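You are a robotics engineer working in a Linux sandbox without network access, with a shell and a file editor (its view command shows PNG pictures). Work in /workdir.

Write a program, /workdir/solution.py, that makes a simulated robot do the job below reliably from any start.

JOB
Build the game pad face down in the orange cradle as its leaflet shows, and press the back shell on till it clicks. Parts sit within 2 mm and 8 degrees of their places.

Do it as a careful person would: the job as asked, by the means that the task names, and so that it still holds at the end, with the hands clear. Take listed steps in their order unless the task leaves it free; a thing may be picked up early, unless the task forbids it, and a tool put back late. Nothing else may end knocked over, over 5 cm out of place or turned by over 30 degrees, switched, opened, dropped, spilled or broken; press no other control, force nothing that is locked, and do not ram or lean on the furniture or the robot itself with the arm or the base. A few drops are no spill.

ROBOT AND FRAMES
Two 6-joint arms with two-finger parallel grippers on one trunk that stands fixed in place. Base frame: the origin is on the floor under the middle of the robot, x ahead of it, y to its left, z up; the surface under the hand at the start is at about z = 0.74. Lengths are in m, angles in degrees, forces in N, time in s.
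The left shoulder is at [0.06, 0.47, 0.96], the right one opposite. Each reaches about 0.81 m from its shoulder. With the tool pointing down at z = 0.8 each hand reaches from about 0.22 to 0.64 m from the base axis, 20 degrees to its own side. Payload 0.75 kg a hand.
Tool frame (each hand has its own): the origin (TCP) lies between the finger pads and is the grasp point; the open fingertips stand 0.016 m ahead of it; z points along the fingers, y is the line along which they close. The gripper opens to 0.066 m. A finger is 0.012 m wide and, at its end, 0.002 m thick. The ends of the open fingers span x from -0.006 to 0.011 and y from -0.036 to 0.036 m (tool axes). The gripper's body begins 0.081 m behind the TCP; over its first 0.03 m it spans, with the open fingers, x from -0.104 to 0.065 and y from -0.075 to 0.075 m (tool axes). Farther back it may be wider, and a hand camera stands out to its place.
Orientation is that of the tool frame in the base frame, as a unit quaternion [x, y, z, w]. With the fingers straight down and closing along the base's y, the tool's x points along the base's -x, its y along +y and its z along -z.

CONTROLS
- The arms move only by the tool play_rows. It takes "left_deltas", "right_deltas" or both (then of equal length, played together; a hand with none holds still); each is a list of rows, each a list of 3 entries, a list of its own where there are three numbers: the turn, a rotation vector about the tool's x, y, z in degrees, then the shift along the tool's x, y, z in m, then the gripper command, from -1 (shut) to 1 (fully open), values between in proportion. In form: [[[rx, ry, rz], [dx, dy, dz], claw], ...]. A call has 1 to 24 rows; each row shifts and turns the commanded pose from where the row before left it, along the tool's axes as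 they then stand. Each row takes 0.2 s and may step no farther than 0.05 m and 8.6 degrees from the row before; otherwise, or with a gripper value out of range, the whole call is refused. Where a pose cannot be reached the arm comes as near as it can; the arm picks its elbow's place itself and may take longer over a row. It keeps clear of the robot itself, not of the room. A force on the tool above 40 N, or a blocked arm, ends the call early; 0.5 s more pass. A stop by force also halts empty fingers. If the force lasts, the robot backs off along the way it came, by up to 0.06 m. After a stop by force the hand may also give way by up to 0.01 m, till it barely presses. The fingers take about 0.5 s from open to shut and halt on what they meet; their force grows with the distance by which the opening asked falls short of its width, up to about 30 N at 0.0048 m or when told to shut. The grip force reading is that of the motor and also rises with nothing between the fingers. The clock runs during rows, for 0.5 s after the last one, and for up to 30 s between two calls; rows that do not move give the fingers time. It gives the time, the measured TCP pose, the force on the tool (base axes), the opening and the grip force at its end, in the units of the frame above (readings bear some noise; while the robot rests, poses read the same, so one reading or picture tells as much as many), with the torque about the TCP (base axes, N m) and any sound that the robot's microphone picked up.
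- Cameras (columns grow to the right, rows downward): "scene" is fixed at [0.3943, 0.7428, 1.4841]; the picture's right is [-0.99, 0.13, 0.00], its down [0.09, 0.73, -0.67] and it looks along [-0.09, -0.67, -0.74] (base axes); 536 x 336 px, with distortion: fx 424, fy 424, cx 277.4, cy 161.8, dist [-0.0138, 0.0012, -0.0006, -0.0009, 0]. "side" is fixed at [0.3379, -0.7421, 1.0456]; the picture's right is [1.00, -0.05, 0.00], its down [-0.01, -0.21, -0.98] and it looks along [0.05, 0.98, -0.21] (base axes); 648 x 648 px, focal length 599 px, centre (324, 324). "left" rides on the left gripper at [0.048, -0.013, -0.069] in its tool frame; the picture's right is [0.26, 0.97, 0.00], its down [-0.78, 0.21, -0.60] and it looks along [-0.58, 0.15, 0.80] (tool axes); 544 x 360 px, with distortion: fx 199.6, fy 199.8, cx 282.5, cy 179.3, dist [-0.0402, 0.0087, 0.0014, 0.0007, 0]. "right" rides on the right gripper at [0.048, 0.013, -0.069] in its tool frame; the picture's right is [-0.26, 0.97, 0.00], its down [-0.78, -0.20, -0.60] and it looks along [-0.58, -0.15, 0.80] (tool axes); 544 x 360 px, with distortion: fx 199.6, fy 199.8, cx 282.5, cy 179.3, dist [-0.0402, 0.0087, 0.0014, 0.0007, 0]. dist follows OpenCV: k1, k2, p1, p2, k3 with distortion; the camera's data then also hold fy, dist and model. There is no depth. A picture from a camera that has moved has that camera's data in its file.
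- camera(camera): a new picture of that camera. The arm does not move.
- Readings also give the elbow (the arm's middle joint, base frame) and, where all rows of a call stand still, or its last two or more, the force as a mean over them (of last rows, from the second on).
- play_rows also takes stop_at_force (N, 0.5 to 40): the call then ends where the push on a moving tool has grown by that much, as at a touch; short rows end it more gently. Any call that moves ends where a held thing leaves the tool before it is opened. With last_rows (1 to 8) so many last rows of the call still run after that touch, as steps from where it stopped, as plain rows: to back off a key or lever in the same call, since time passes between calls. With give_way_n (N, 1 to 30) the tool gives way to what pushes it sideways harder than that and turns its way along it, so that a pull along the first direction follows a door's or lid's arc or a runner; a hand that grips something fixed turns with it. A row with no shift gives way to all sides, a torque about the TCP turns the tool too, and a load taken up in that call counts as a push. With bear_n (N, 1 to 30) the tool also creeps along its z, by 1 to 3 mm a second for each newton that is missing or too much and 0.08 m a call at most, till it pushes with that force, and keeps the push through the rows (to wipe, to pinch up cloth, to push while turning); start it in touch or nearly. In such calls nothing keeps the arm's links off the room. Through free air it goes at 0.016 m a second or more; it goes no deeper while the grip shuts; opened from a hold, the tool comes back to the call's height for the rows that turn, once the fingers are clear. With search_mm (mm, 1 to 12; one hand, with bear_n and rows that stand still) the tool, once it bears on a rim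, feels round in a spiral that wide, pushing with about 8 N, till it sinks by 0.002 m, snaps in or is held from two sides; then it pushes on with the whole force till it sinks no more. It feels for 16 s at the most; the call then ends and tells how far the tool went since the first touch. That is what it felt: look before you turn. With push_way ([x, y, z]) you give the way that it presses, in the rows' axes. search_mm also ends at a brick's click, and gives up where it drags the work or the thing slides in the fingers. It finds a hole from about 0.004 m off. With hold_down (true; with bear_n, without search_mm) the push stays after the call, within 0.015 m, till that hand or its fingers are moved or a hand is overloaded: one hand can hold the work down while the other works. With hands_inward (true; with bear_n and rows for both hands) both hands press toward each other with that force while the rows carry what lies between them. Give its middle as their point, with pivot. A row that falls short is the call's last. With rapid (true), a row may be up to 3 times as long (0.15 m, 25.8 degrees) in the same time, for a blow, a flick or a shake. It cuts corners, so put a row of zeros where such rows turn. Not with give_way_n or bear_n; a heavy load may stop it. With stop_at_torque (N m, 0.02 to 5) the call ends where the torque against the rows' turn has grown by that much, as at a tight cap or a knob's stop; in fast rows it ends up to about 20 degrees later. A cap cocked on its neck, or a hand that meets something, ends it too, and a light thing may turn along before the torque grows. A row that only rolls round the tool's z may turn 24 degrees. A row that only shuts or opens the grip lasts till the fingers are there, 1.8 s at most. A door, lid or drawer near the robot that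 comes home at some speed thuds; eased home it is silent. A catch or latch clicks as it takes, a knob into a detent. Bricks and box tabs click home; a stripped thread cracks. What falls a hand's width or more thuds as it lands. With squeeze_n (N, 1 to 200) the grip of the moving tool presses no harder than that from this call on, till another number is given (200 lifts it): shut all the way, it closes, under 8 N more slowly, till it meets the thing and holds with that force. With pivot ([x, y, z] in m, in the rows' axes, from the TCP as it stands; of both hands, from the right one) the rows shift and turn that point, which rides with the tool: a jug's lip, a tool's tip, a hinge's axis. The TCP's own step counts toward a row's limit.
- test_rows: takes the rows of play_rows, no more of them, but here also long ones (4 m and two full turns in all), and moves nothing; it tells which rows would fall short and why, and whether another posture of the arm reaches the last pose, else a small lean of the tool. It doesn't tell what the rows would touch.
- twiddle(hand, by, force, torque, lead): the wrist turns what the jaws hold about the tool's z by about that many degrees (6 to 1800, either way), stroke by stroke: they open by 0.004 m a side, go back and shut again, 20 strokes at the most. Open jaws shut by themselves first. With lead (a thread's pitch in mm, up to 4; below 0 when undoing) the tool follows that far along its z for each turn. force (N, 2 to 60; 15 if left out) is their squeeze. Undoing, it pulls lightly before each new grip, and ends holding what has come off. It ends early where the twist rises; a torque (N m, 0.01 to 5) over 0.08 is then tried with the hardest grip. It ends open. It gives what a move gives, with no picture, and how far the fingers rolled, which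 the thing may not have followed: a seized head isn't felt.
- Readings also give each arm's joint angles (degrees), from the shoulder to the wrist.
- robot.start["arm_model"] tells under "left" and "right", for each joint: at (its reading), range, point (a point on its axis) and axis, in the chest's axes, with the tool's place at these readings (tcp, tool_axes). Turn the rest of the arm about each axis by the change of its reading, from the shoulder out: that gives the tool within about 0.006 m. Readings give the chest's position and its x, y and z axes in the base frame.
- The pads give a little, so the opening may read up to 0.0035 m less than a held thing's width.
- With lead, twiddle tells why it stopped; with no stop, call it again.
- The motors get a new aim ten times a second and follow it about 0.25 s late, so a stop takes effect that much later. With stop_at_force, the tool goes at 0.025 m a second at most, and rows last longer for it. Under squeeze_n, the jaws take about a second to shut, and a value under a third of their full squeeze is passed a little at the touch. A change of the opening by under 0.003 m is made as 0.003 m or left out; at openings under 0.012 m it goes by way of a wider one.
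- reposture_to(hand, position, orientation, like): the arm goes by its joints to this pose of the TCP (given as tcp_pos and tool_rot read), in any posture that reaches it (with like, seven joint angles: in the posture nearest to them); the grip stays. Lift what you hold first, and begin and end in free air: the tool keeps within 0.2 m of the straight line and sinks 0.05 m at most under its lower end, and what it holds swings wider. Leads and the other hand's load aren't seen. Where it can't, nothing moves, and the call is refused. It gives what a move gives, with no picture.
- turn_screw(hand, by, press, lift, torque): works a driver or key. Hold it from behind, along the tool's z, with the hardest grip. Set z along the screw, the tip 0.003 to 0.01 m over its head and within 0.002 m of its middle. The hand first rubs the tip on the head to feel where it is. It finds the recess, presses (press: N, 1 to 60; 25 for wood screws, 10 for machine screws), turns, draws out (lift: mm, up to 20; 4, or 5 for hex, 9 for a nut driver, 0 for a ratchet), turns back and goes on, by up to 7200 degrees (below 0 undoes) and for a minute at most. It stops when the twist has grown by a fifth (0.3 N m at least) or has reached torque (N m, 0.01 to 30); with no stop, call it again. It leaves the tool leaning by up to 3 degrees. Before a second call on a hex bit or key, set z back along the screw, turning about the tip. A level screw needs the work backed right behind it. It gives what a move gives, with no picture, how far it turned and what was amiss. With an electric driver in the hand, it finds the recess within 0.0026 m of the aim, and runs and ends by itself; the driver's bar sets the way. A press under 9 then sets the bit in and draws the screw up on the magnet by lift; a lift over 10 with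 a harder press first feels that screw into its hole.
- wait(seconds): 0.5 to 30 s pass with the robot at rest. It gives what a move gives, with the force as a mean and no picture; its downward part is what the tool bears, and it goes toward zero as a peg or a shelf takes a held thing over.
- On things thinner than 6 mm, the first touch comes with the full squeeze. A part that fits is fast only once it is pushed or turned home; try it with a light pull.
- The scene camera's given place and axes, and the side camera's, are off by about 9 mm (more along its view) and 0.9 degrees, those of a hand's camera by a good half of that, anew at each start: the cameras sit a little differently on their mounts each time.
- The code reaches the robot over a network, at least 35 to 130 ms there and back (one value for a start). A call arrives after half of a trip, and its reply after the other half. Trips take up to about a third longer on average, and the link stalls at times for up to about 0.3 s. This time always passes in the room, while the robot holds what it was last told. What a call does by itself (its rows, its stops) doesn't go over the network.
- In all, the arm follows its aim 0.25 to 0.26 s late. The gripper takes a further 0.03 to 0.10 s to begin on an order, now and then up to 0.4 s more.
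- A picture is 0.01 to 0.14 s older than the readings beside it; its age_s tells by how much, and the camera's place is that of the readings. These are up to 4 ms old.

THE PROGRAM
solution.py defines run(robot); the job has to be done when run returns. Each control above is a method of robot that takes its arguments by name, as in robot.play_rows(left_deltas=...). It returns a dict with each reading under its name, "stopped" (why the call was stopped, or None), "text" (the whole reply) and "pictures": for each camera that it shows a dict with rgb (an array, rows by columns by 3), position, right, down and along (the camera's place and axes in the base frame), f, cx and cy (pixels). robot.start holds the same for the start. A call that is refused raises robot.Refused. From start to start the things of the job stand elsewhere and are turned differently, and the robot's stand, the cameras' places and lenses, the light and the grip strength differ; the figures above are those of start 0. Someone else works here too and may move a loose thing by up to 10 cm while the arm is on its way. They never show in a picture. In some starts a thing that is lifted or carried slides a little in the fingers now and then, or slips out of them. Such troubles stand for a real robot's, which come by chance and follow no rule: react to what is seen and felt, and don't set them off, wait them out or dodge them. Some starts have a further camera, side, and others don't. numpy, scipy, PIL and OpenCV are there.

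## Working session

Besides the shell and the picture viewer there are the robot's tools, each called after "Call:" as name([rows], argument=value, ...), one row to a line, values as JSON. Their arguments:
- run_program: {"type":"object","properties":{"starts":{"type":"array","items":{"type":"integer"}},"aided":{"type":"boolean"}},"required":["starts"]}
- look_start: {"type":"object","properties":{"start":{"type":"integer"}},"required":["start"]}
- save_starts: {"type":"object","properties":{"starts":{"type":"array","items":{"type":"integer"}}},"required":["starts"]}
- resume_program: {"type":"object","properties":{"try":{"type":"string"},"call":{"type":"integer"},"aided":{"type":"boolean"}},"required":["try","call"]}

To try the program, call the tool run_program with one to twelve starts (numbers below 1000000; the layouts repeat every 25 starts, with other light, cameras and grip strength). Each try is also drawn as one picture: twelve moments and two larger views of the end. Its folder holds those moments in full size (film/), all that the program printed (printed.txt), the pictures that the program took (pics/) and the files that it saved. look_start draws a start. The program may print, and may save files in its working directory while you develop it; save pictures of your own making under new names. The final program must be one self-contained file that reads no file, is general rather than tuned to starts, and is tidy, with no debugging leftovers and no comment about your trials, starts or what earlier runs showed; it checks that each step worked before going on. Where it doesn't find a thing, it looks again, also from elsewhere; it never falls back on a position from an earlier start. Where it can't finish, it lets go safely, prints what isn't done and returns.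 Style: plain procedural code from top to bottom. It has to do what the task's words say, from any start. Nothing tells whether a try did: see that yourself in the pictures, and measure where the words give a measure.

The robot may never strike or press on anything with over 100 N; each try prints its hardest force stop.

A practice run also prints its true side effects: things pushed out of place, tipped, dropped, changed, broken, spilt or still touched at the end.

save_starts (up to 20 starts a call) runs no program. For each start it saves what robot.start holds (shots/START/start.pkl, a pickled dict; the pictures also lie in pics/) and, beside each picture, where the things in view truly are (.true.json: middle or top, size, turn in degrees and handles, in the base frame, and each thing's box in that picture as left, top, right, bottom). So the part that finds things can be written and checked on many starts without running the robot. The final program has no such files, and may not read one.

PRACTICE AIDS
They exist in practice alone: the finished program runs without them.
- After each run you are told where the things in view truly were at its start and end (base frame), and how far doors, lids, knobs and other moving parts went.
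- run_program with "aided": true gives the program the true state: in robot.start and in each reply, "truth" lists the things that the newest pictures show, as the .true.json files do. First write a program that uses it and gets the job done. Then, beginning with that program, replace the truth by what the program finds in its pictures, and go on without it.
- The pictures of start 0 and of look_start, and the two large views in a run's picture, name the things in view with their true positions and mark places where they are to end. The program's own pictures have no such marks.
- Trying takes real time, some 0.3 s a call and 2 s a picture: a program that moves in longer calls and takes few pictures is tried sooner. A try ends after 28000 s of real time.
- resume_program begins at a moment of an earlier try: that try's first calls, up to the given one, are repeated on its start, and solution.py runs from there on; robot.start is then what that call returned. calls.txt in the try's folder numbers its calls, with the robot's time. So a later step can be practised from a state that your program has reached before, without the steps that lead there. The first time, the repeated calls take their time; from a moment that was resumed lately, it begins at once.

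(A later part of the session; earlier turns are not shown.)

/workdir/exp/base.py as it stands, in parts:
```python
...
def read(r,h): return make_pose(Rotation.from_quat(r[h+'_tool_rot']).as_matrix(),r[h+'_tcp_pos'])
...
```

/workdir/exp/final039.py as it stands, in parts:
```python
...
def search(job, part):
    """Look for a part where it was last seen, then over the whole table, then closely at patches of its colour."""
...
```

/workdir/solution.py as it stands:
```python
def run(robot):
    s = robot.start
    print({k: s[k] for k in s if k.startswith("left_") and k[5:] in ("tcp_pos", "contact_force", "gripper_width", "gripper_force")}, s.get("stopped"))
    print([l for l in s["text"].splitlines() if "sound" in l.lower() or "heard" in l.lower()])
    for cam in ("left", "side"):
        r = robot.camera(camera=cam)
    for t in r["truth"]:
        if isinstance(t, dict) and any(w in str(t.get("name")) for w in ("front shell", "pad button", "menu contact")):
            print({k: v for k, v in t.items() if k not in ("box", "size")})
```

```bash
cd /workdir && cat > exp/probe.py <<'EOF'
import numpy as np
from scipy.spatial.transform import Rotation
def show(robot, s):
    print([s["left_" + k] for k in ("tcp_pos", "contact_force", "gripper_width", "gripper_force")], end=" ")
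    r = robot.camera(camera="left")
    print([(t["centre"][2], t["tilt"]) for t in r["truth"] if any(w in str(t.get("name")) for w in ("front shell", "pad button", "menu contact"))])
def run(robot):
    s = robot.start
    show(robot, s)
    R = Rotation.from_quat(s["left_tool_rot"]).as_matrix()
    step = (R.T @ np.array([0, 0, 0.015]) + np.array([0, 0, -0.015])) / 8
    claw = s["left_gripper_width"] / 0.033 - 1
    claw = 0.0281 / 0.033 - 1
    for i in range(8):
        s = robot.play_rows(left_deltas=[[[0, 0, 0], step.tolist(), claw]])
        show(robot, s)
EOF
cp exp/probe.py solution.py; sed -n 195,262p src/g_moving.py; sed -n 140,260p src/h_plan.py; sed -n 100,150p src/c_models.py
```

```text
    return False


def make_gauge(frame, degrees, millimetres):
    """Matrix that gives a twist of the tool a length over 1 where this frame in it strays by more than these."""
    return adjoint(inverse(frame)) / twist_scale(degrees, millimetres)[:, None]


def nudge(job, arm, goal, touching=False):
    """One short, straight move. Gives how far (mm) the fingertips have stayed above the goal."""
    wanted = motor_angles(arm, goal)
    slopes, (slack, band), step = joint_slopes(arm, wanted), friction(arm, wanted), wanted - arm.q
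    length = max(norm(slopes[3:] @ step) / 0.012, np.degrees(norm(slopes[:3] @ step)) / 4)
    shares = np.sin(np.linspace(0, np.pi / 2, int(1.5 * length) + 2)) if length > 0.25 else [1]
    ways = np.tanh(1.5 * step / np.linalg.norm(np.linalg.inv(slopes) * COMMAND_SCATTER, axis=1))
    play(job, arm, [forward(arm.hand, wanted + slack + ways * band + (share - 1) * step) for share in shares])
    short = (apply(where(arm), FINGERTIP) - apply(goal, FINGERTIP))[2] / MM
    if arm.in_step and not touching and short < 2:
        learn_friction(arm, ways)
    note("  nudge", step, "miss", (apply(where(arm), FINGERTIP) - apply(goal, FINGERTIP)) * 1e3)  #dev
    return short


def settle(job, arm, goal, gauge, tries):
    """Nudge the tool until it is at the goal, as near as the gauge asks. False if something holds it up."""
    held_up = 0
    for done in range(tries):
        if norm(gauge @ to_twist(inverse(goal) @ where(arm))) < 1 + 0.5 * done / tries:
            break
        held_up = held_up + 1 if nudge(job, arm, goal) > 2.5 else 0
        if held_up == 2 or not arm.in_step:
            return False
    return True


def pressing(arm):
    """The lead of the joints' commands, per metre of depth, with which the soft arm pushes straight down."""
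    fall = -where(arm)[2, :3] @ joint_slopes(arm, arm.q)[3:]
    return GIVE * fall / (GIVE * fall @ fall)


def rub(job, arm, goal):
    """Slide toward a tool pose while pressing down lightly and swinging from side to side."""
    press, (slack, band) = 2.5 * MM * pressing(arm), friction(arm, arm.q)
    path = np.linspace(arm.q, motor_angles(arm, goal), 9)
    path[1::2, 0] += np.degrees(1.7 * MM / norm(goal[:2, 3] - SHOULDER[arm.hand][:2])) * np.array([1, -1, 1, -1])
    ways, commands = np.sign(press), []
    for q, step in zip(path[1:], np.diff(path, axis=0)):
        ways = np.clip(ways + step / 0.01, -1, 1)
        commands.append(forward(arm.hand, q + slack + press + band * ways))
    play(job, arm, commands)
    spine = np.outer(np.linspace(-0.5, 0.5, 9), (abs(part.size[0] - part.size[1]), 0, 0))
    spots = [shift(x, y, TABLE_Z) @ rot("z", yaw)
             for x, y, yaw in product(np.arange(0.24, 0.58, 0.012), np.arange(-0.3, 0.3, 0.012), yaws)]
    return [spot for spot in spots if room[cells(apply(spot, spine))].min() > part.size[1] / 2 + margin]


def relay_spots(job, part, seat, hands):
    """Some different poses on the mat, in easy reach of these hands, at which to take a new hold of a part."""
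    extras = range(0, 360, 60) if is_toppled(part) else (0, 45, -45, 90) if part.turns <= 2 else (0,)
    start, chosen, yaws = middle_of(part), [], [yaw_of(seat) + extra for extra in extras]
    spots = is_toppled(part) and free_spots(job, part, yaws, 0.032) or free_spots(job, part, yaws)
    most = 72 if is_toppled(part) and part.kind == "pad" else 18
    for spot in sorted(spots, key=lambda spot: 0.1 * norm(spot[:2, 3] - start[:2])
                       + max(abs(norm(spot[:2, 3] - SHOULDER[hand][:2]) - 0.5) for hand in hands)):
        if len(chosen) < most and all(apart(spot, old) > 0.035 or angle_between(spot, old) > 1 for old in chosen):
            chosen.append(spot)
    return chosen


def best_relay(job, part, seat, grasps, maps, first, last):
    """The costs, for each hand and grasp, of going by way of the best spot on the mat, and the pose at that spot.
    What can't be set upright at once goes halfway: a key on its side, a pad on its edge, from where it tips over.
    If there is no room even for that, it is moved upside down to where there is."""
    def costs_at(spot, turn, wanted):
        pose, costs = spot @ laid_down(part, turn), np.full(first.shape, np.inf)
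        chosen = [grasp for grasp, keep in zip(grasps, wanted) if keep]
        costs[:, wanted] = strains_at(job, part, pose, chosen, TAKING_GAPE, maps).min(axis=2)
        return costs

    takes, seats = first.min(axis=0) < first.min() + 12, last.min(axis=0) < last.min() + 12
    spots = relay_spots(job, part, seat, [HANDS[costs.min(axis=1).argmin()] for costs in (first, last)])
    edges = [rot(axis, tilt) for axis in "xy" for tilt in (73, -73) if is_toppled(part) and part.kind == "pad"]
    slanted = np.array([abs(grasp.pose[2, 0]) > 0.6 and grasp.pose[2, 2] > 0 for grasp in grasps])
    tipping = np.min([first + np.inf] + [costs_at(*way, slanted) for way in product(spots, edges)], axis=0)
    righting = np.array([grasp.cost + (tilt_of(DOWN @ grasp.pose) / 40) ** 4 for grasp in grasps])
    delay, choices = RELAY_COST / (35 if foot_of(part) < TABLE_Z + 0.004 else 100), [(first + np.inf, None)]
    for spot in spots:
        upright, ways = (costs_at(spot, np.eye(4), seats) + last).min() + RELAY_COST, [(np.eye(4), 0)]
        if edges:
            lying = (2 * costs_at(spot, rot("x", 180), slanted) + tipping).min()
            ways += [(edge, 0) for edge in edges] + [(rot("x", 180), lying + RELAY_COST)]
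        elif is_toppled(part):
            lying = (costs_at(spot, rot("x", 80), righting < 2) + righting).min()
            ways += [(rot("x", tilt), lying + delay * tilt) for tilt in (100, 180)[:1 + (tilt_of(where(part)) > 130)]]
        choices += [(first + costs_at(spot, turn, takes) + further + upright, spot @ laid_down(part, turn))
                    for turn, further in ways]
    return min(choices, key=lambda choice: choice[0].min())


def make_plan(job, part):
    """The hand and grasp that take a part to its seat or, if no one grasp does that well, to a spot in between."""
    grasps, maps, start = grasps_of(part), obstacles(job, part), where(part)
    seat = where(base_of(job, part)) @ shift(0, 0, part.let_go * MM) @ part.seat
    taking = strains_at(job, part, start, grasps, TAKING_GAPE, maps)
    for hand, choice, turn in np.argwhere(taking < np.inf):
        arm, pose = job.arms[hand], start @ rot("z", turn * 360 / part.turns) @ grasps[choice].pose
        taking[hand, choice, turn] += 0.3 * arm.parked + 0.5 * np.sqrt(angle_between(where(arm), pose) / 180)
    seating = strains_at(job, part, seat, grasps, LEAVING_GAPE, maps).min(axis=2)
    holding = np.array([grasp.cost for grasp in grasps])
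    first, last = taking.min(axis=2) + holding, seating + [grasp.seating_cost for grasp in grasps]
    best, best_spot = first + last, None
    if best.min() > first.min() + (last + holding).min() + RELAY_COST + 0.5:
        costs, spot = best_relay(job, part, seat, grasps, maps, first, last + holding)
        if costs.min() < best.min():
            best, best_spot = costs, spot
    if best.min() == np.inf:
        return None
    hand, choice = np.unravel_index(best.argmin(), best.shape)
    grasp, turn = grasps[choice], alike_turns(part)[taking[hand, choice].argmin()]
    note("plan", part.name, HANDS[hand], f"w{grasp.width*1e3:.1f} g{grasp.gape*1e3:.0f} c{grasp.cost:.1f}", "lean", round(tilt_of(DOWN @ grasp.pose)), "tilt", round(tilt_of(start)), "cost", best.min(), "spot", None if best_spot is None else (best_spot[:2, 3], round(tilt_of(best_spot))), "q", joints_for(HANDS[hand], start @ turn @ grasp.pose).round())  #dev
    return SimpleNamespace(arm=job.arms[hand], grasp=turn @ grasp.pose, width=grasp.width, start=start,
                           opening=grasp.width + grasp.gape, spot=best_spot, strain=seating[hand, choice])


# Lengths in mm. bite: how far the fingertips pass the point gripped; floor: the lowest they may come, over the
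# part's foot; play: how well it is lined up over its guides. Heights over the seat: it meets the guides at gate,
# surely is in them below inside, is released at let_go and is never aimed under lowest. squeeze: the grip in N.
KINDS = {
    "cradle": {},
    "shell": dict(bite=4, floor=3, play=1.0, gate=6.4, inside=3.5, let_go=0.8, lowest=-1.2, squeeze=25),
    "key": dict(bite=3.5, floor=5, play=0.5, gate=12.4, inside=9.6, let_go=7.7, lowest=6.8, squeeze=30),
    "pad": dict(bite=2.5, floor=-1.5, play=0.7, gate=4.6, inside=2.8, let_go=1.5, lowest=-0.5, squeeze=10),
    "board": dict(bite=3, floor=3.5, play=0.7, gate=6.9, inside=3.5, let_go=1, lowest=-1, squeeze=20),
    "lid": dict(bite=4, floor=4, play=0.5, gate=2.6, inside=1.9, let_go=1.3, lowest=-0.7, squeeze=25),
}


def make_part(name, kind, faces, turns, seat, grips, **own_heights):
    """turns: how many turns about z look alike; grips: (x, y, z, turn of the hand, width)."""
    mesh = make_mesh(faces)
    return SimpleNamespace(name=name, kind=kind, mesh=mesh, paint=faces[0][0], size=np.ptp(mesh.start, axis=0),
                           turns=turns, seat=shift(*np.array(seat) * MM), grips=grips, pose=None, parent=None,
                           sure=False, touched=False, upset=False, done=False, tries=0, missed=[], hints=[],
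                           **{**KINDS[kind], **own_heights})


def make_parts():
    """The cradle, then the parts in the order of the leaflet."""
    across = [(x, 0, 9, turn, 58) for turn in (0, 180) for x in (0, -20, 20, -38, 38)]
    pins = (0, 19), (0, -19)
    sides = [(0, y, 1, 90, 38) for y in (0, -6, 6, -10, 10)] + [(x, 0, 1, 0, 46) for x in (0, -8, 8)]
    menu_key = key_faces("yellow", box(11.4, 5.2), box(15, 9.4), 11.4, 13.8)
    return [
        make_part("cradle", "cradle", cradle_faces(), 2, (0, 0, 0), []),
        make_part("front shell", "shell", front_shell_faces(["steel"] * 4), 1, (0, 0, 11), across),
        *[make_part(name, "key", menu_key, 2, (x, -11, -2.5), [(0, 0, 12.6, 0, 9.4), (0, 0, 12.6, 90, 15)],
                    gate=11.4, inside=8.4) for name, x in (("first menu key", -9.5), ("second menu key", 9.5))],
        make_part("direction key", "key", key_faces("black", cross(25.3, 8.3), circle(30, corners=32), 12.4, 14.6),
                  4, (45, 0, -3.5), [(0, 0, 13.5, turn, 30) for turn in range(0, 90, 15)]),
        *[make_part(colour + " button", "key", button_faces(colour), 24, (0, 0, -3.3), [(0, 0, 13.4, 0, 15)])
          for colour in BUTTON_COLOURS],
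        make_part("menu contact pad", "pad", pad_faces("pink", 36, 26, ((12, 8), (-12, 8)), ((9.5, -6), (-9.5, -6))),
                  1, (0, -5, 11.5), [(0, y, 1, turn, 36) for y in (6.5, 3, 0, -4) for turn in (90, 270)]
                  + [(x, 0, 1, turn, 26) for x in (0, -7, 7) for turn in (0, 180)]),
        make_part("direction contact pad", "pad", pad_faces("grey", 38, 46, pins, circle(2, corners=4) * (10, 9.5)),
                  2, (45, 0, 11.5), sides),
        make_part("button contact pad", "pad", pad_faces("lime", 38, 46, pins, box(20, 20)), 2, (-45, 0, 11.5), sides),
        make_part("circuit board", "board", board_faces(), 1, (0, 0, 16.1),
                  [(0, 11, 7, turn, 27.8 if turn % 180 else 13.8) for turn in range(0, 360, 90)]),
        make_part("back shell", "lid", back_shell_faces(), 2, (0, 0, 14), across[:5]),
    ]
```

Call:
resume_program(try="040_start523", call=327, aided=true)

```text
start 523: the program ran to its end; ended at 469 s after 17 calls; force stops 0; side effects: none; picture: runs/042_start523/film.png
truly, at the start (base frame, m): front shell middle [0.464, 0.294, 0.752], turned -13.0 degrees; direction key middle [0.302, 0.226, 0.747], turned 103.0 degrees; pad button middle [0.49, -0.217, 0.747], turned -141.0 degrees; pad button middle [0.577, -0.032, 0.747], turned 84.0 degrees; pad button middle [0.516, -0.122, 0.747], turned -94.0 degrees; pad button middle [0.587, 0.107, 0.747], turned 174.0 degrees; menu key middle [0.548, 0.11, 0.747], turned -7.0 degrees; menu key middle [0.348, 0.041, 0.747], turned -114.0 degrees; direction contact pad middle [0.366, 0.201, 0.742], turned -110.0 degrees; button contact pad middle [0.349, 0.093, 0.747], turned -89.0 degrees; menu contact pad middle [0.311, -0.011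, 0.748], turned -104.0 degrees; pad circuit board middle [0.314, -0.155, 0.753], turned -93.0 degrees; back shell middle [0.41, -0.045, 0.748], turned -90.0 degrees; pink cloth middle [0.516, 0.433, 0.759], its own corners [[0.488, 0.394, 0.741], [0.443, 0.465, 0.76], [0.446, 0.407, 0.757], [0.647, 0.369, 0.757]], 23% lying open; clock oscillator middle [0.465, -0.325, 0.751], turned -90.0 degrees; program chip middle [0.52, -0.325, 0.749], turned -90.0 degrees
truly, at the end (base frame, m): front shell middle [0.513, -0.015, 0.763], turned -90.0 degrees; direction key middle [0.513, -0.059, 0.755], turned 90.0 degrees; pad button middle [0.52, 0.041, 0.763], turned 44.0 degrees; pad button middle [0.519, 0.024, 0.765], turned 44.0 degrees; pad button middle [0.501, 0.041, 0.763], turned -107.0 degrees; pad button middle [0.502, 0.02, 0.755], turned -163.0 degrees; menu key middle [0.501, -0.024, 0.755], turned 89.0 degrees; menu key middle [0.502, -0.005, 0.755], turned -90.0 degrees; direction contact pad middle [0.366, 0.201, 0.742], turned -110.0 degrees; button contact pad middle [0.349, 0.093, 0.747], turned -89.0 degrees; menu contact pad middle [0.508, -0.015, 0.765], turned -88.0 degrees; pad circuit board middle [0.314, -0.155, 0.753], turned -93.0 degrees; back shell middle [0.41, -0.045, 0.748], turned -90.0 degrees; leaflet middle [0.762, 0.003, 0.873], turned -74.0 degrees; memory module middle [0.41, -0.485, 0.757], turned -90.0 degrees; relay middle [0.465, -0.39, 0.758], turned -90.0 degrees
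[[0.5119, 0.0036, 0.7844], [1.1, 0.0, 2.0], 0.0281, 0.1] [(0.763, 0), (0.764, 55), (0.765, 108), (0.763, 52), (0.755, 0), (0.765, 1)]
[[0.5105, 0.0045, 0.783], [0.9, 0.3, -0.4], 0.0281, 0.1] [(0.763, 0), (0.764, 55), (0.765, 108), (0.763, 52), (0.755, 0), (0.765, 1)]
[[0.5102, 0.0047, 0.7825], [6.5, -5.0, 0.7], 0.0281, 0.0] [(0.763, 0), (0.764, 55), (0.765, 108), (0.763, 48), (0.755, 0), (0.765, 1)]
[[0.5094, 0.0054, 0.7824], [9.0, -6.7, -2.4], 0.0274, 0.1] [(0.763, 2), (0.765, 53), (0.766, 107), (0.764, 47), (0.755, 2), (0.765, 3)]
[[0.5088, 0.0075, 0.7837], [8.2, -5.8, -2.5], 0.0281, 0.3] [(0.764, 3), (0.765, 52), (0.767, 107), (0.764, 46), (0.756, 3), (0.766, 2)]
[[0.5087, 0.0109, 0.7843], [7.7, -5.3, -1.4], 0.0281, 0.3] [(0.763, 1), (0.764, 46), (0.766, 109), (0.763, 40), (0.755, 1), (0.766, 1)]
[[0.5087, 0.0123, 0.7859], [3.8, -2.9, -2.8], 0.0281, 0.0] [(0.763, 0), (0.763, 44), (0.765, 109), (0.763, 40), (0.755, 0), (0.765, 1)]
[[0.5085, 0.0121, 0.7904], [6.0, -5.4, -3.2], 0.0281, 0.0] [(0.763, 0), (0.763, 44), (0.765, 109), (0.763, 40), (0.755, 0), (0.765, 1)]
[[0.507, 0.0134, 0.7937], [7.0, -3.8, -2.3], 0.0281, 0.0] [(0.763, 0), (0.763, 44), (0.765, 109), (0.763, 40), (0.755, 0), (0.765, 1)]
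```

```bash
cd /workdir && cat > exp/probe.py <<'EOF'
def run(robot):
    s = robot.start
    print([s["left_" + k] for k in ("tcp_pos", "contact_force", "gripper_width", "gripper_force")], s["stopped"], s["text"][:300])
    r = robot.camera(camera="left")
    print([(t["centre"], t["tilt"]) for t in r["truth"] if any(w in str(t.get("name")) for w in ("front shell", "pad button", "menu contact"))])
EOF
cp exp/probe.py solution.py
```

```text
(no output)
```

Call:
resume_program(try="040_start523", call=326, aided=true)

```text
start 523: the program ran to its end; ended at 460 s after 1 calls; force stops 0; side effects: pad mat keys is still touched; picture: runs/043_start523/film.png
truly, at the start (base frame, m): front shell middle [0.464, 0.294, 0.752], turned -13.0 degrees; direction key middle [0.302, 0.226, 0.747], turned 103.0 degrees; pad button middle [0.49, -0.217, 0.747], turned -141.0 degrees; pad button middle [0.577, -0.032, 0.747], turned 84.0 degrees; pad button middle [0.516, -0.122, 0.747], turned -94.0 degrees; pad button middle [0.587, 0.107, 0.747], turned 174.0 degrees; menu key middle [0.548, 0.11, 0.747], turned -7.0 degrees; menu key middle [0.348, 0.041, 0.747], turned -114.0 degrees; direction contact pad middle [0.366, 0.201, 0.742], turned -110.0 degrees; button contact pad middle [0.349, 0.093, 0.747], turned -89.0 degrees; menu contact pad middle [0.311, -0.011, 0.748], turned -104.0 degrees; pad circuit board middle [0.314, -0.155, 0.753], turned -93.0 degrees; back shell middle [0.41, -0.045, 0.748], turned -90.0 degrees; pink cloth middle [0.516, 0.433, 0.759], its own corners [[0.488, 0.394, 0.741], [0.443, 0.465, 0.76], [0.446, 0.407, 0.757], [0.647, 0.369, 0.757]], 23% lying open; clock oscillator middle [0.465, -0.325,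 0.751], turned -90.0 degrees; program chip middle [0.52, -0.325, 0.749], turned -90.0 degrees
truly, at the end (base frame, m): front shell middle [0.513, -0.015, 0.763], turned -90.0 degrees; direction key middle [0.513, -0.059, 0.755], turned 90.0 degrees; pad button middle [0.523, 0.041, 0.755], turned 14.0 degrees; pad button middle [0.523, 0.021, 0.755], turned 86.0 degrees; pad button middle [0.502, 0.041, 0.755], turned -124.0 degrees; pad button middle [0.502, 0.02, 0.755], turned 157.0 degrees; menu key middle [0.502, -0.024, 0.755], turned 90.0 degrees; menu key middle [0.502, -0.005, 0.755], turned -90.0 degrees; direction contact pad middle [0.366, 0.201, 0.742], turned -110.0 degrees; button contact pad middle [0.349, 0.093, 0.747], turned -89.0 degrees; menu contact pad middle [0.507, -0.014, 0.767], turned -90.0 degrees; pad circuit board middle [0.314, -0.155, 0.753], turned -93.0 degrees; back shell middle [0.41, -0.045, 0.748], turned -90.0 degrees; leaflet middle [0.762, 0.003, 0.873], turned -74.0 degrees; memory module middle [0.41, -0.485, 0.757], turned -90.0 degrees; relay middle [0.465, -0.39, 0.758], turned -90.0 degrees
[[0.5106, 0.0034, 0.7845], [-2.6, 3.0, 2.8], 0.0244, 8.9] None time_s: 460.2
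left_tcp_pos: [0.5106, 0.0034, 0.7845]
left_tool_rot: [0.675, -0.672, 0.21, 0.219]
left_contact_force: [-2.6, 3.0, 2.8]
left_moment: [-0.05, -0.08, 0.0]
left_gripper_width: 0.0244
left_gripper_force: 8.9
left_joint angles: [37.8, 61.2, 0.0, 49.2, 35.8, 52.5, 110.1]
left_elbow: [0.29, 0
[([0.513, -0.015, 0.763], 0), ([0.523, 0.041, 0.755], 0), ([0.523, 0.021, 0.755], 0), ([0.502, 0.041, 0.755], 0), ([0.502, 0.02, 0.755], 0), ([0.507, -0.014, 0.767], 0)]
```

```bash
cd /workdir && cp exp/final039.py solution.py && cat > /tmp/st.py <<'EOF'
import glob,re,collections
rows=[]
for f in sorted(glob.glob('runs/0[23]*/printed.txt')):
    L=open(f).read().splitlines()
    last=None
    for i,l in enumerate(L):
        m=re.search(r'plan menu contact pad (\w+) w(\S+) .* lean (\d+) tilt (\d+) cost (\S+) spot (\S+)',l)
        if m: last=(i,m)
        if 'RESULT menu contact pad' in l and last:
            j,m=last; last=None
            if m.group(6)!='None': continue
            rubs=sum('rub' in x for x in L[j:i])
            after=[]
            for x in L[i+1:]:
                if ' plan ' in x or x.startswith('plan'):
                    after.append(re.search(r'plan (.*?) (left|right)',x).group(1)); break
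            rows.append((f[5:18],m.group(2),int(m.group(3)),float(m.group(5)),'True' in l,rubs,after))
for w in ('26.0','36.0'):
    R=[r for r in rows if r[1]==w]
    print(w,len(R),'ok',sum(r[4] for r in R),'with rubs',sum(r[5]>0 for r in R),collections.Counter(r[2] for r in R).most_common(),collections.Counter(tuple(r[6]) for r in R).most_common())
for r in rows:
    if r[6] and r[6][0]!='direction contact pad': print(r)
EOF
python /tmp/st.py | cut -c1-420; grep -n "def hand_points" -A22 src/*.py | cut -d- -f2- | cut -c1-150; grep -n "def front_shell_faces" -A22 src/c_models.py | cut -c1-150; grep -n "def set_jaws" -A14 src/*.py | cut -c1-170; grep -n "def clearance" -A6 src/*.py | cut -c1-170; grep -n "def height_map" -A22 src/*.py | cut -c1-170;  grep -n "def widened" -A4 src/*.py | cut -c1-170
```

```text
26.0 0 ok 0 with rubs 0 [] []
36.0 0 ok 0 with rubs 0 [] []
src/g_moving.py:8:def hand_points(opening):
9-    """Points on the fingers and on the gripper's body, with its camera and room to draw back, in the tool's frame."""
10-    outline = ((52, -62), (66, -73), (68, -95), (68, -120), (64, -145), (40, -175), (0, -200),
11-               (-110, -170), (-110, -130), (-110, -88), (-70, -84))
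12-    points = [[(x, y, -73) for x in (-35, 0, 35) for y in np.linspace(-78, 78, 7)],
13-              [(x, y, z) for x, z in outline for y in (-25, 0, 25)]]
14-    for side in (1, -1):
15-        rings = [at_height(*level) for level in finger_levels(opening, side)]
16-        rings += [rings[-1] + share * (rings[-2] - rings[-1]) for share in (0.1, 0.2, 0.35, 0.5, 0.75)]
17-        points += rings + [(ring + np.roll(ring, 1, axis=0))[::2] / 2 for ring in rings]
18-    return np.vstack(points) * MM
19-
20-
21-def cells(points):
22-    return tuple(np.clip(np.rint((points[:, :2] - MAP_CORNER) / MM), 0, MAP_SIZE - 1).astype(int).T)
23-
24-
25-def height_map(job, without=None):
26-    """How high the robot's stand and the known parts reach over each square millimetre."""
27-    heights = np.full(MAP_SIZE, TABLE_Z, np.float32)
28-    heights[:int((STAND_FRONT - MAP_CORNER[0]) / MM)] = STAND_TOP
29-    lens = SimpleNamespace(focal=10 / MM, centre=np.array([110, 110]))
30-    for part in job.parts:
19:def front_shell_faces(ring_colours):
20-    inside = rounded(159.1, 49.1, 8.4)
21-    round_holes = [circle(12, x, y) for x, y in BUTTON_HOLES]
22-    menu_holes = [box(12.45, 6.05, x, -11) for x in (-9.5, 9.5)]
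23-    cross_holes = [cross(26.7, 9.7, 45)]
24-    faces = (slab("navy", rounded(168, 58.1, 12.9), 0, 14, [inside])
25-             + slab("navy", rounded(162.2, 52.3, 10), 14, 16.6, [inside])
26-             + slab("navy", inside, 0, 3, round_holes + menu_holes + cross_holes)
27-             + slab("navy", rounded(38, 38, 1.5, -45), 3, 8.9, round_holes)
28-             + slab("navy", rounded(38, 12, 1.5, 0, -11), 3, 8.9, menu_holes)
29-             + slab("navy", rounded(32, 32, 1.5, 45), 3, 8.9, cross_holes))
30-    for colour, (x, y), hole in zip(ring_colours, BUTTON_HOLES, round_holes):
31-        faces += slab(colour, circle(17.7, x, y), 8.9, 9.1, [hole])
32-    for x, y in ((45, 19), (45, -19), (-45, 19), (-45, -19), (12, 3), (-12, 3)):
33-        faces += pin(x, y, 5.6, 11.5, 3.15, 12.3, 16.1)
34-    return faces + pin(72, 6, 8, 16.1, 4, 21, 23) + pin(-72, 6, 8, 16.1, 4, 21, 23)
35-
36-
37-def guide(length, width, x, y, outward):
38-    """A block of the cradle with its inner top edge cut away."""
39-    foot, (dx, dy) = box(length, width, x, y), 2.5 * np.array(outward)
40-    top = box(length - abs(dx), width - abs(dy), x + dx / 2, y + dy / 2)
41-    return loft("cradle", [(foot, 5), (foot, 14.3), (top, 17.4)])
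src/g_moving.py:145:def set_jaws(job, arm, opening, squeeze=200):
src/g_moving.py-146-    arm.claw = claw_for(opening)
src/g_moving.py-147-    play(job, arm, [arm.command], squeeze_n=squeeze)
src/g_moving.py-148-
src/g_moving.py-149-
src/g_moving.py-150-def route(job, arm, goal, margin):
src/g_moving.py-151-    """Tool poses, a row apart, that lead to the goal with this margin over everything on the way."""
src/g_moving.py-152-    load, start = load_of(job, arm), where(arm)
src/g_moving.py-153-    heights, points = widened(height_map(job, load), 12), hand_points(arm.opening)
src/g_moving.py-154-    if load:
src/g_moving.py-155-        points = np.vstack([points, apply(load.pose, np.vstack([load.mesh.start, load.mesh.middle]))])
src/g_moving.py-156-    angles = np.linspace(joints_for(arm.hand, start), joints_for(arm.hand, goal), 41)
src/g_moving.py-157-    wrists = np.linspace(apply(start, (0, 0, -HAND_LENGTH)), apply(goal, (0, 0, -HAND_LENGTH)), 41)
src/g_moving.py-158-    poses = [make_pose(forward(arm.hand, q)[:3, :3], wrist) @ shift(0, 0, HAND_LENGTH)
src/g_moving.py-159-             for q, wrist in zip(angles, wrists)]
src/g_moving.py:44:def clearance(heights, points):
src/g_moving.py-45-    return float(np.min(points[:, 2] - heights[cells(points)]))
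src/g_moving.py-46-
src/g_moving.py-47-
src/g_moving.py-48-# ---------------------------------------------------------------- moving the arms
src/g_moving.py-49-
src/g_moving.py-50-# A joint stays put until its command leads it by sag + friction. Per joint (degrees): a constant, the sag per
src/g_moving.py:25:def height_map(job, without=None):
src/g_moving.py-26-    """How high the robot's stand and the known parts reach over each square millimetre."""
src/g_moving.py-27-    heights = np.full(MAP_SIZE, TABLE_Z, np.float32)
src/g_moving.py-28-    heights[:int((STAND_FRONT - MAP_CORNER[0]) / MM)] = STAND_TOP
src/g_moving.py-29-    lens = SimpleNamespace(focal=10 / MM, centre=np.array([110, 110]))
src/g_moving.py-30-    for part in job.parts:
src/g_moving.py-31-        if part.pose is not None and part is not without:
src/g_moving.py-32-            row, column = np.clip(np.ravel(cells(where(part)[None, :3, 3])), 110, MAP_SIZE - 110)
src/g_moving.py-33-            above = shift(*(MAP_CORNER + (row * MM, column * MM)), TABLE_Z + 10) @ rot("z", -90) @ DOWN
src/g_moving.py-34-            near = render(lens, [(TARGET, part.mesh, inverse(above) @ where(part))], np.zeros(2), (220, 220)).near
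src/g_moving.py-35-            window = heights[row - 110:row + 110, column - 110:column + 110]
src/g_moving.py-36-            np.maximum(window, TABLE_Z + 10 - 1 / np.maximum(near, 0.1), out=window)
src/g_moving.py-37-    return heights
src/g_moving.py-38-
src/g_moving.py-39-
src/g_moving.py-40-def widened(heights, millimetres):
src/g_moving.py-41-    return cv2.dilate(heights, np.ones((2 * millimetres + 1,) * 2, np.uint8))
src/g_moving.py-42-
src/g_moving.py-43-
src/g_moving.py-44-def clearance(heights, points):
src/g_moving.py-45-    return float(np.min(points[:, 2] - heights[cells(points)]))
src/g_moving.py-46-
src/g_moving.py-47-
src/g_moving.py:40:def widened(heights, millimetres):
src/g_moving.py-41-    return cv2.dilate(heights, np.ones((2 * millimetres + 1,) * 2, np.uint8))
src/g_moving.py-42-
src/g_moving.py-43-
src/g_moving.py-44-def clearance(heights, points):
```

```bash
cd /workdir && cat tools/sum.py | head -20; ls runs/035_start435 runs/034_start423; grep -n "def finger_levels" -A12 src/*.py | cut -c1-170; cat src/z*.py 2>/dev/null | head -5; ls src
```

```text
import sys,glob,re
for d in sorted(glob.glob(f'/workdir/runs/{sys.argv[1]}*'),key=lambda d:int(d.split('start')[1])):
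    try: T=open(d+'/notes.txt').read()
    except: print(d,'no notes');continue
    o=[]
    for s in re.split(r'(?=^\[\d+\] =====)',T,flags=re.M):
        L=s.strip().split('\n');m=re.match(r'\[(\d+)\] ===== (.*) t',L[0]);name=''.join(w[:3] for w in m[2].split()[::2]) if m else 'survey'
        ev=''
        for l in L:
            n=re.match(r'\[(\d+)\]',l);n=n[1] if n else ''
            for k,c in (('] closed','c'),('] put down','D'),('at gate','g'),('  rub','r'),('SLIPPED','s'),('LOST',f'<LOST{n}>'),('STOP None',f'<reach{n}>'),('FAILED PICK',f'<nopick{n}>'),('MOVED',f'<moved{n}>'),('REFUSED',f'<ref{n}>'),('PRESS','p'),('Traceback','<CRASH>'),('EVENT',f'<{l.split("EVENT")[-1].strip()[:14]} {n}>')):
                if k in l: ev+=c
            if 'STOP' in l and 'STOP None' not in l: ev+=f'<force{n}>'
            if 'RESULT' in l and ' True' not in l: ev+=f'<no{n}>'
            if 'heard' in l: ev+='('+l.split('heard:')[1].strip()[:12]+')'
        if ev!='cg' and ev: o.append(f"{name}@{m[1] if m else 0}:{ev}")
    r=re.search(r"RINGS \((.*?)\)",T)
    print(d.split('/')[-1],''.join(w[1] for w in r[1].split()) if r else '',' '.join(o),'|',L[-1])
runs/034_start423:
calls.txt
ck_1.pkl
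ck_10.pkl
ck_11.pkl
ck_12.pkl
ck_13.pkl
ck_2.pkl
ck_3.pkl
ck_4.pkl
ck_5.pkl
ck_6.pkl
ck_7.pkl
ck_8.pkl
ck_9.pkl
film.png
notes.txt
printed.txt
solution.py

runs/035_start435:
calls.txt
ck_1.pkl
ck_10.pkl
ck_11.pkl
ck_12.pkl
ck_13.pkl
ck_2.pkl
ck_3.pkl
ck_4.pkl
ck_5.pkl
ck_6.pkl
ck_7.pkl
ck_8.pkl
ck_9.pkl
film
film.png
log.pkl
notes.txt
pics
printed.txt
solution.py
src/c_models.py:84:def finger_levels(opening, side):
src/c_models.py-85-    """Cross sections of one finger in the tool's frame, from its root to its tip."""
src/c_models.py-86-    sections = ((-68, -26, 24, 7, 27), (-51, -23, 30, 6, 25), (-40, -19.5, 28, 5.3, 21), (-30, -15.5, 20, 4.4, 18),
src/c_models.py-87-                (-20, -13.04, 17.12, 3.49, 14.1), (16.46, 0, 9.87, -0.06, 1.69))
src/c_models.py-88-    return [(box(front - rear, thick, (front + rear) / 2, side * (opening / MM / 2 + gap + thick / 2)), z)
src/c_models.py-89-            for z, rear, front, gap, thick in sections]
src/c_models.py-90-
src/c_models.py-91-
src/c_models.py-92-def finger_mesh(opening):
src/c_models.py-93-    faces = []
src/c_models.py-94-    for side in (1, -1):
src/c_models.py-95-        levels = finger_levels(opening, side)
src/c_models.py-96-        faces += loft("finger", levels[-2:]) + loft("vague", levels[:-1])
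a_kin.py
b_mesh.py
c_models.py
d_vision.py
e_belief.py
f_seeing.py
g_moving.py
h_plan.py
i_job.py
```

```bash
cd /workdir && sed -i "s#printed.txt#notes.txt#" /tmp/st.py && python /tmp/st.py | cut -c1-420; grep -h "plan menu contact" runs/03[45]*/notes.txt | cut -c1-130
```

```text
26.0 10 ok 8 with rubs 6 [(27, 4), (34, 2), (19, 2), (10, 2)] [(('direction contact pad',), 7), (('front shell',), 1), (('button contact pad',), 1), (('menu contact pad',), 1)]
36.0 47 ok 38 with rubs 22 [(10, 25), (19, 13), (27, 5), (0, 4)] [(('direction contact pad',), 40), (('menu contact pad',), 5), (('orange button',), 1), (('button contact pad',), 1)]
('035_start441/', '36.0', 10, 0.16, True, 3, ['orange button'])
('035_start442/', '36.0', 10, 0.33, False, 0, ['menu contact pad'])
('035_start445/', '26.0', 27, 1.78, False, 1, ['front shell'])
('037_start411/', '36.0', 10, 0.16, False, 0, ['menu contact pad'])
('037_start415/', '36.0', 27, 2.77, False, 0, ['menu contact pad'])
('038_start410/', '26.0', 19, 1.36, True, 1, ['button contact pad'])
('038_start416/', '36.0', 10, 0.33, True, 0, ['button contact pad'])
('038_start417/', '36.0', 10, 0.16, False, 0, ['menu contact pad'])
('038_start419/', '36.0', 10, 0.15, False, 0, ['menu contact pad'])
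('038_start423/', '26.0', 34, 3.47, False, 0, ['menu contact pad'])
[329] plan menu contact pad left w26.0 g8 c0.0 lean 34 tilt 18 cost 4.39 spot None q [ -57.   45.   80.  -17.   45. -121.]
[331] plan menu contact pad left w26.0 g8 c0.0 lean 34 tilt 19 cost 4.15 spot None q [ -57.   46.   79.  -16.   48. -123.]
[334] plan menu contact pad left w26.0 g8 c0.0 lean 34 tilt 20 cost 4.02 spot None q [ -57.   46.   78.  -15.   48. -124.]
[309] plan menu contact pad right w36.0 g8 c0.0 lean 19 tilt 0 cost 0.81 spot None q [ 64.  41.  90. -25.  48.  91.]
[311] plan menu contact pad right w36.0 g8 c0.0 lean 19 tilt 0 cost 0.76 spot None q [ 64.  41.  90. -26.  47.  91.]
[314] plan menu contact pad right w36.0 g8 c0.0 lean 19 tilt 0 cost 0.64 spot None q [ 64.  41.  90. -26.  48.  91.]
[274] plan menu contact pad left w36.0 g8 c0.0 lean 19 tilt 1 cost 1.52 spot None q [ -66.   41.   91.   26.   50. -104.]
[277] plan menu contact pad left w36.0 g8 c0.0 lean 19 tilt 0 cost 0.60 spot None q [ -66.   41.   91.   26.   50. -104.]
[280] plan menu contact pad left w36.0 g8 c0.0 lean 19 tilt 0 cost 0.69 spot None q [ -66.   41.   91.   26.   50. -104.]
[284] plan menu contact pad right w36.0 g8 c0.0 lean 0 tilt 1 cost 1.96 spot None q [66. 42. 87. -1. 51. 87.]
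[286] plan menu contact pad right w36.0 g8 c0.0 lean 0 tilt 1 cost 1.15 spot None q [65. 42. 86. -1. 52. 87.]
[289] plan menu contact pad right w36.0 g8 c0.0 lean 0 tilt 0 cost 1.49 spot None q [65. 42. 87. -0. 51. 86.]
[264] plan menu contact pad right w36.0 g8 c0.1 lean 10 tilt 2 cost 1.13 spot None q [65. 59. 53. -8. 66. 72.]
[267] plan menu contact pad right w36.0 g8 c0.0 lean 10 tilt 0 cost 0.40 spot None q [ 66.  58.  53. -10.  65.  74.]
[270] plan menu contact pad right w36.0 g8 c0.0 lean 10 tilt 0 cost 0.39 spot None q [ 66.  59.  53. -10.  65.  74.]
[283] plan menu contact pad left w26.0 g8 c0.0 lean 19 tilt 19 cost 3.11 spot None q [-42.  36. 112. -78.  30. -57.]
[285] plan menu contact pad left w26.0 g8 c0.0 lean 19 tilt 20 cost 3.01 spot None q [-42.  36. 113. -80.  31. -54.]
[288] plan menu contact pad left w26.0 g8 c0.0 lean 19 tilt 20 cost 2.85 spot None q [-42.  36. 113. -81.  32. -53.]
[343] plan menu contact pad right w36.0 g8 c0.0 lean 19 tilt 0 cost 1.45 spot None q [ 55.  52.  69. -14.  43.  39.]
[346] plan menu contact pad right w36.0 g8 c0.0 lean 19 tilt 0 cost 0.71 spot None q [ 55.  51.  70. -14.  43.  39.]
[349] plan menu contact pad right w36.0 g8 c0.0 lean 19 tilt 0 cost 0.71 spot None q [ 55.  51.  70. -14.  43.  39.]
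[318] plan menu contact pad left w36.0 g8 c0.0 lean 27 tilt 3 cost 2.20 spot None q [ -65.   38.   99.   39.   52. -118.]
[320] plan menu contact pad left w36.0 g8 c0.1 lean 27 tilt 1 cost 1.93 spot None q [ -65.   38.   99.   37.   51. -117.]
[323] plan menu contact pad left w36.0 g8 c0.1 lean 27 tilt 1 cost 1.84 spot None q [ -65.   38.   99.   37.   51. -117.]
[470] plan menu contact pad right w36.0 g8 c0.0 lean 19 tilt 19 cost 4.61 spot (array([ 0.49, -0.22]), 0) q [64. 40. 89.  1. 51. 7
[472] plan menu contact pad right w36.0 g8 c0.0 lean 19 tilt 20 cost 4.62 spot (array([ 0.49, -0.22]), 0) q [64. 39. 90. -1. 50. 7
[475] plan menu contact pad right w36.0 g8 c0.0 lean 19 tilt 19 cost 4.46 spot (array([ 0.49, -0.22]), 0) q [64. 39. 90. -0. 50. 7
[487] plan menu contact pad right w36.0 g8 c0.0 lean 10 tilt 0 cost 0.31 spot None q [ 33.  45.  81. -12.  53.  86.]
[489] plan menu contact pad right w36.0 g8 c0.0 lean 10 tilt 0 cost 0.27 spot None q [ 34.  45.  81. -12.  53.  86.]
[492] plan menu contact pad right w36.0 g8 c0.0 lean 10 tilt 0 cost 0.50 spot None q [ 33.  45.  81. -12.  53.  86.]
[239] plan menu contact pad right w36.0 g8 c0.0 lean 10 tilt 18 cost 1.80 spot None q [ 51.  31. 111.  36.  34.  23.]
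[241] plan menu contact pad right w36.0 g8 c0.0 lean 10 tilt 19 cost 1.60 spot None q [ 50.  31. 112.  38.  34.  20.]
[244] plan menu contact pad right w36.0 g8 c0.0 lean 10 tilt 20 cost 1.08 spot None q [ 50.  31. 112.  38.  34.  20.]
[285] plan menu contact pad right w26.0 g8 c0.0 lean 27 tilt 19 cost 2.00 spot None q [ 67.  53.  62.   1.  57. -17.]
[287] plan menu contact pad right w26.0 g8 c0.0 lean 27 tilt 20 cost 1.81 spot None q [ 67.  54.  59.   0.  59. -17.]
[290] plan menu contact pad right w26.0 g8 c0.0 lean 27 tilt 19 cost 1.74 spot None q [ 67.  53.  63.   2.  56. -19.]
[267] plan menu contact pad right w36.0 g8 c0.3 lean 0 tilt 1 cost 1.94 spot None q [66. 47. 77.  1. 56. 58.]
[269] plan menu contact pad right w36.0 g8 c0.8 lean 0 tilt 1 cost 2.75 spot None q [67. 46. 78. -1. 56. 60.]
[272] plan menu contact pad right w26.0 g8 c0.0 lean 10 tilt 0 cost 3.80 spot None q [ 64.  40.  92.   8.  40. 140.]
[275] plan menu contact pad right w26.0 g8 c0.0 lean 10 tilt 0 cost 3.47 spot None q [ 63.  40.  92.   8.  40. 140.]
[263] plan menu contact pad right w36.0 g8 c0.0 lean 19 tilt 21 cost 4.90 spot (array([0.3, 0. ]), 0) q [70. 56. 56. -2. 67. 73.]
[267] plan menu contact pad left w36.0 g8 c0.0 lean 19 tilt 22 cost 5.17 spot (array([0.31, 0.04]), 0) q [-65.  38.  93.   3.  48.
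[270] plan menu contact pad left w36.0 g8 c0.0 lean 27 tilt 21 cost 4.93 spot (array([0.31, 0.04]), 0) q [-62.  40.  89.  -6.  54.
[273] plan menu contact pad left w36.0 g8 c0.0 lean 27 tilt 21 cost 4.87 spot (array([0.31, 0.04]), 0) q [-62.  40.  89.  -7.  54.
[285] plan menu contact pad left w36.0 g8 c0.1 lean 10 tilt 0 cost 0.71 spot None q [ -63.   47.   76.   11.   60. -114.]
[287] plan menu contact pad left w36.0 g8 c0.1 lean 10 tilt 0 cost 0.52 spot None q [ -63.   47.   76.   11.   60. -115.]
[290] plan menu contact pad left w36.0 g8 c0.1 lean 10 tilt 0 cost 0.51 spot None q [ -63.   47.   76.   11.   60. -115.]
[246] plan menu contact pad right w36.0 g8 c0.0 lean 10 tilt 1 cost 0.27 spot None q [ 67.  38.  94. -12.  44.  69.]
[248] plan menu contact pad right w36.0 g8 c0.0 lean 10 tilt 0 cost 0.27 spot None q [ 67.  38.  93. -12.  45.  70.]
[251] plan menu contact pad right w36.0 g8 c0.0 lean 10 tilt 0 cost 0.15 spot None q [ 67.  38.  93. -12.  45.  70.]
[250] plan menu contact pad left w36.0 g8 c0.3 lean 0 tilt 2 cost 4.65 spot None q [-69.  40.  90.  -3.  50. 113.]
[254] plan menu contact pad left w36.0 g8 c0.3 lean 0 tilt 0 cost 3.88 spot None q [-70.  40.  91.   0.  50. 111.]
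[257] plan menu contact pad left w36.0 g8 c0.0 lean 10 tilt 0 cost 4.66 spot (array([0.32, 0.05]), 0) q [-65.  42.  86. -11.  56. 
[270] plan menu contact pad left w36.0 g8 c0.0 lean 10 tilt 0 cost 0.37 spot None q [-62.  47.  78.  11.  59.  67.]
[272] plan menu contact pad left w36.0 g8 c0.0 lean 10 tilt 0 cost 0.34 spot None q [-62.  47.  77.  11.  60.  67.]
[275] plan menu contact pad left w36.0 g8 c0.0 lean 10 tilt 0 cost 0.35 spot None q [-62.  47.  77.  11.  59.  67.]
[268] plan menu contact pad left w36.0 g8 c0.0 lean 10 tilt 17 cost 1.73 spot None q [-69.  52.  68.  15.  76. -84.]
[271] plan menu contact pad left w36.0 g8 c0.0 lean 10 tilt 17 cost 0.92 spot None q [-70.  51.  69.  16.  75. -84.]
[274] plan menu contact pad left w36.0 g8 c0.0 lean 10 tilt 17 cost 0.98 spot None q [-70.  51.  69.  16.  75. -84.]
[272] plan menu contact pad right w36.0 g8 c0.1 lean 0 tilt 1 cost 1.22 spot None q [66. 45. 80.  1. 55. 63.]
[274] plan menu contact pad right w36.0 g8 c0.3 lean 0 tilt 0 cost 2.21 spot None q [67. 45. 80.  0. 55. 64.]
[277] plan menu contact pad right w36.0 g8 c0.8 lean 0 tilt 0 cost 2.34 spot None q [67. 45. 81.  0. 54. 65.]
[268] plan menu contact pad right w36.0 g8 c0.1 lean 27 tilt 1 cost 2.77 spot None q [ 71.  59.  54. -26.  76. 115.]
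[270] plan menu contact pad right w36.0 g8 c0.1 lean 27 tilt 1 cost 2.64 spot None q [ 71.  60.  54. -27.  77. 116.]
[273] plan menu contact pad right w36.0 g8 c0.1 lean 27 tilt 0 cost 2.61 spot None q [ 71.  60.  54. -27.  77. 115.]
[235] plan menu contact pad right w36.0 g8 c0.0 lean 10 tilt 1 cost 0.29 spot None q [ 58.  36.  97. -12.  43.  67.]
[237] plan menu contact pad right w36.0 g8 c0.0 lean 10 tilt 0 cost 0.29 spot None q [ 58.  36.  98. -14.  42.  68.]
[240] plan menu contact pad right w36.0 g8 c0.0 lean 10 tilt 0 cost 0.16 spot None q [ 58.  36.  98. -13.  42.  68.]
[270] plan menu contact pad right w36.0 g8 c0.0 lean 10 tilt 1 cost 0.88 spot None q [ 53.  38.  96. -13.  44.  77.]
[272] plan menu contact pad right w36.0 g8 c0.0 lean 10 tilt 0 cost 0.28 spot None q [ 53.  36.  98. -14.  43.  79.]
[275] plan menu contact pad right w36.0 g8 c0.0 lean 10 tilt 0 cost 0.33 spot None q [ 53.  37.  98. -13.  42.  78.]
[296] plan menu contact pad right w36.0 g8 c0.0 lean 10 tilt 8 cost 0.67 spot None q [  41.   53.   66.   16.   70. -145.]
[300] plan menu contact pad right w36.0 g8 c0.0 lean 10 tilt 23 cost 0.44 spot None q [ 51.  44.  83. -14.  46.  62.]
[302] plan menu contact pad right w36.0 g8 c0.0 lean 10 tilt 26 cost 0.39 spot None q [ 52.  43.  85. -19.  44.  68.]
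[305] plan menu contact pad right w36.0 g8 c0.0 lean 10 tilt 26 cost 0.32 spot None q [ 52.  44.  84. -20.  45.  68.]
[251] plan menu contact pad left w36.0 g8 c0.0 lean 27 tilt 21 cost 5.86 spot (array([0.36, 0.01]), 0) q [-61.  38.  94.  -4.  54.
[254] plan menu contact pad left w36.0 g8 c0.0 lean 27 tilt 22 cost 5.43 spot (array([0.36, 0.01]), 0) q [-61.  37.  95.  -4.  52.
[257] plan menu contact pad left w36.0 g8 c0.0 lean 27 tilt 22 cost 5.41 spot (array([0.36, 0.01]), 0) q [-61.  37.  95.  -4.  52.
[269] plan menu contact pad right w36.0 g8 c0.0 lean 19 tilt 0 cost 1.38 spot None q [59. 48. 76. -7. 38. 19.]
[272] plan menu contact pad right w36.0 g8 c0.0 lean 19 tilt 0 cost 0.88 spot None q [60. 47. 77. -7. 37. 19.]
[275] plan menu contact pad right w36.0 g8 c0.0 lean 19 tilt 0 cost 0.87 spot None q [60. 48. 77. -7. 37. 19.]
[383] plan menu contact pad right w36.0 g8 c0.0 lean 10 tilt 0 cost 0.87 spot None q [ 52.  39.  93. -12.  43.  67.]
[385] plan menu contact pad right w36.0 g8 c0.0 lean 10 tilt 0 cost 0.17 spot None q [ 52.  39.  94. -13.  43.  67.]
[388] plan menu contact pad right w36.0 g8 c0.0 lean 10 tilt 0 cost 0.43 spot None q [ 52.  39.  94. -13.  43.  67.]
[338] plan menu contact pad right w26.0 g8 c0.0 lean 27 tilt 19 cost 2.03 spot None q [ 60.  48.  71.   4.  53. -23.]
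[340] plan menu contact pad right w26.0 g8 c0.0 lean 27 tilt 17 cost 1.93 spot None q [ 61.  46.  76.   1.  46. -21.]
[343] plan menu contact pad right w26.0 g8 c0.0 lean 27 tilt 17 cost 1.78 spot None q [ 61.  46.  76.   1.  47. -21.]
[369] plan menu contact pad right w36.0 g8 c0.0 lean 19 tilt 1 cost 0.85 spot None q [ 64.  41.  90. -25.  46.  91.]
[371] plan menu contact pad right w36.0 g8 c0.0 lean 19 tilt 0 cost 0.83 spot None q [ 64.  41.  89. -26.  47.  91.]
[374] plan menu contact pad right w36.0 g8 c0.0 lean 19 tilt 0 cost 0.71 spot None q [ 64.  41.  89. -26.  48.  91.]
```

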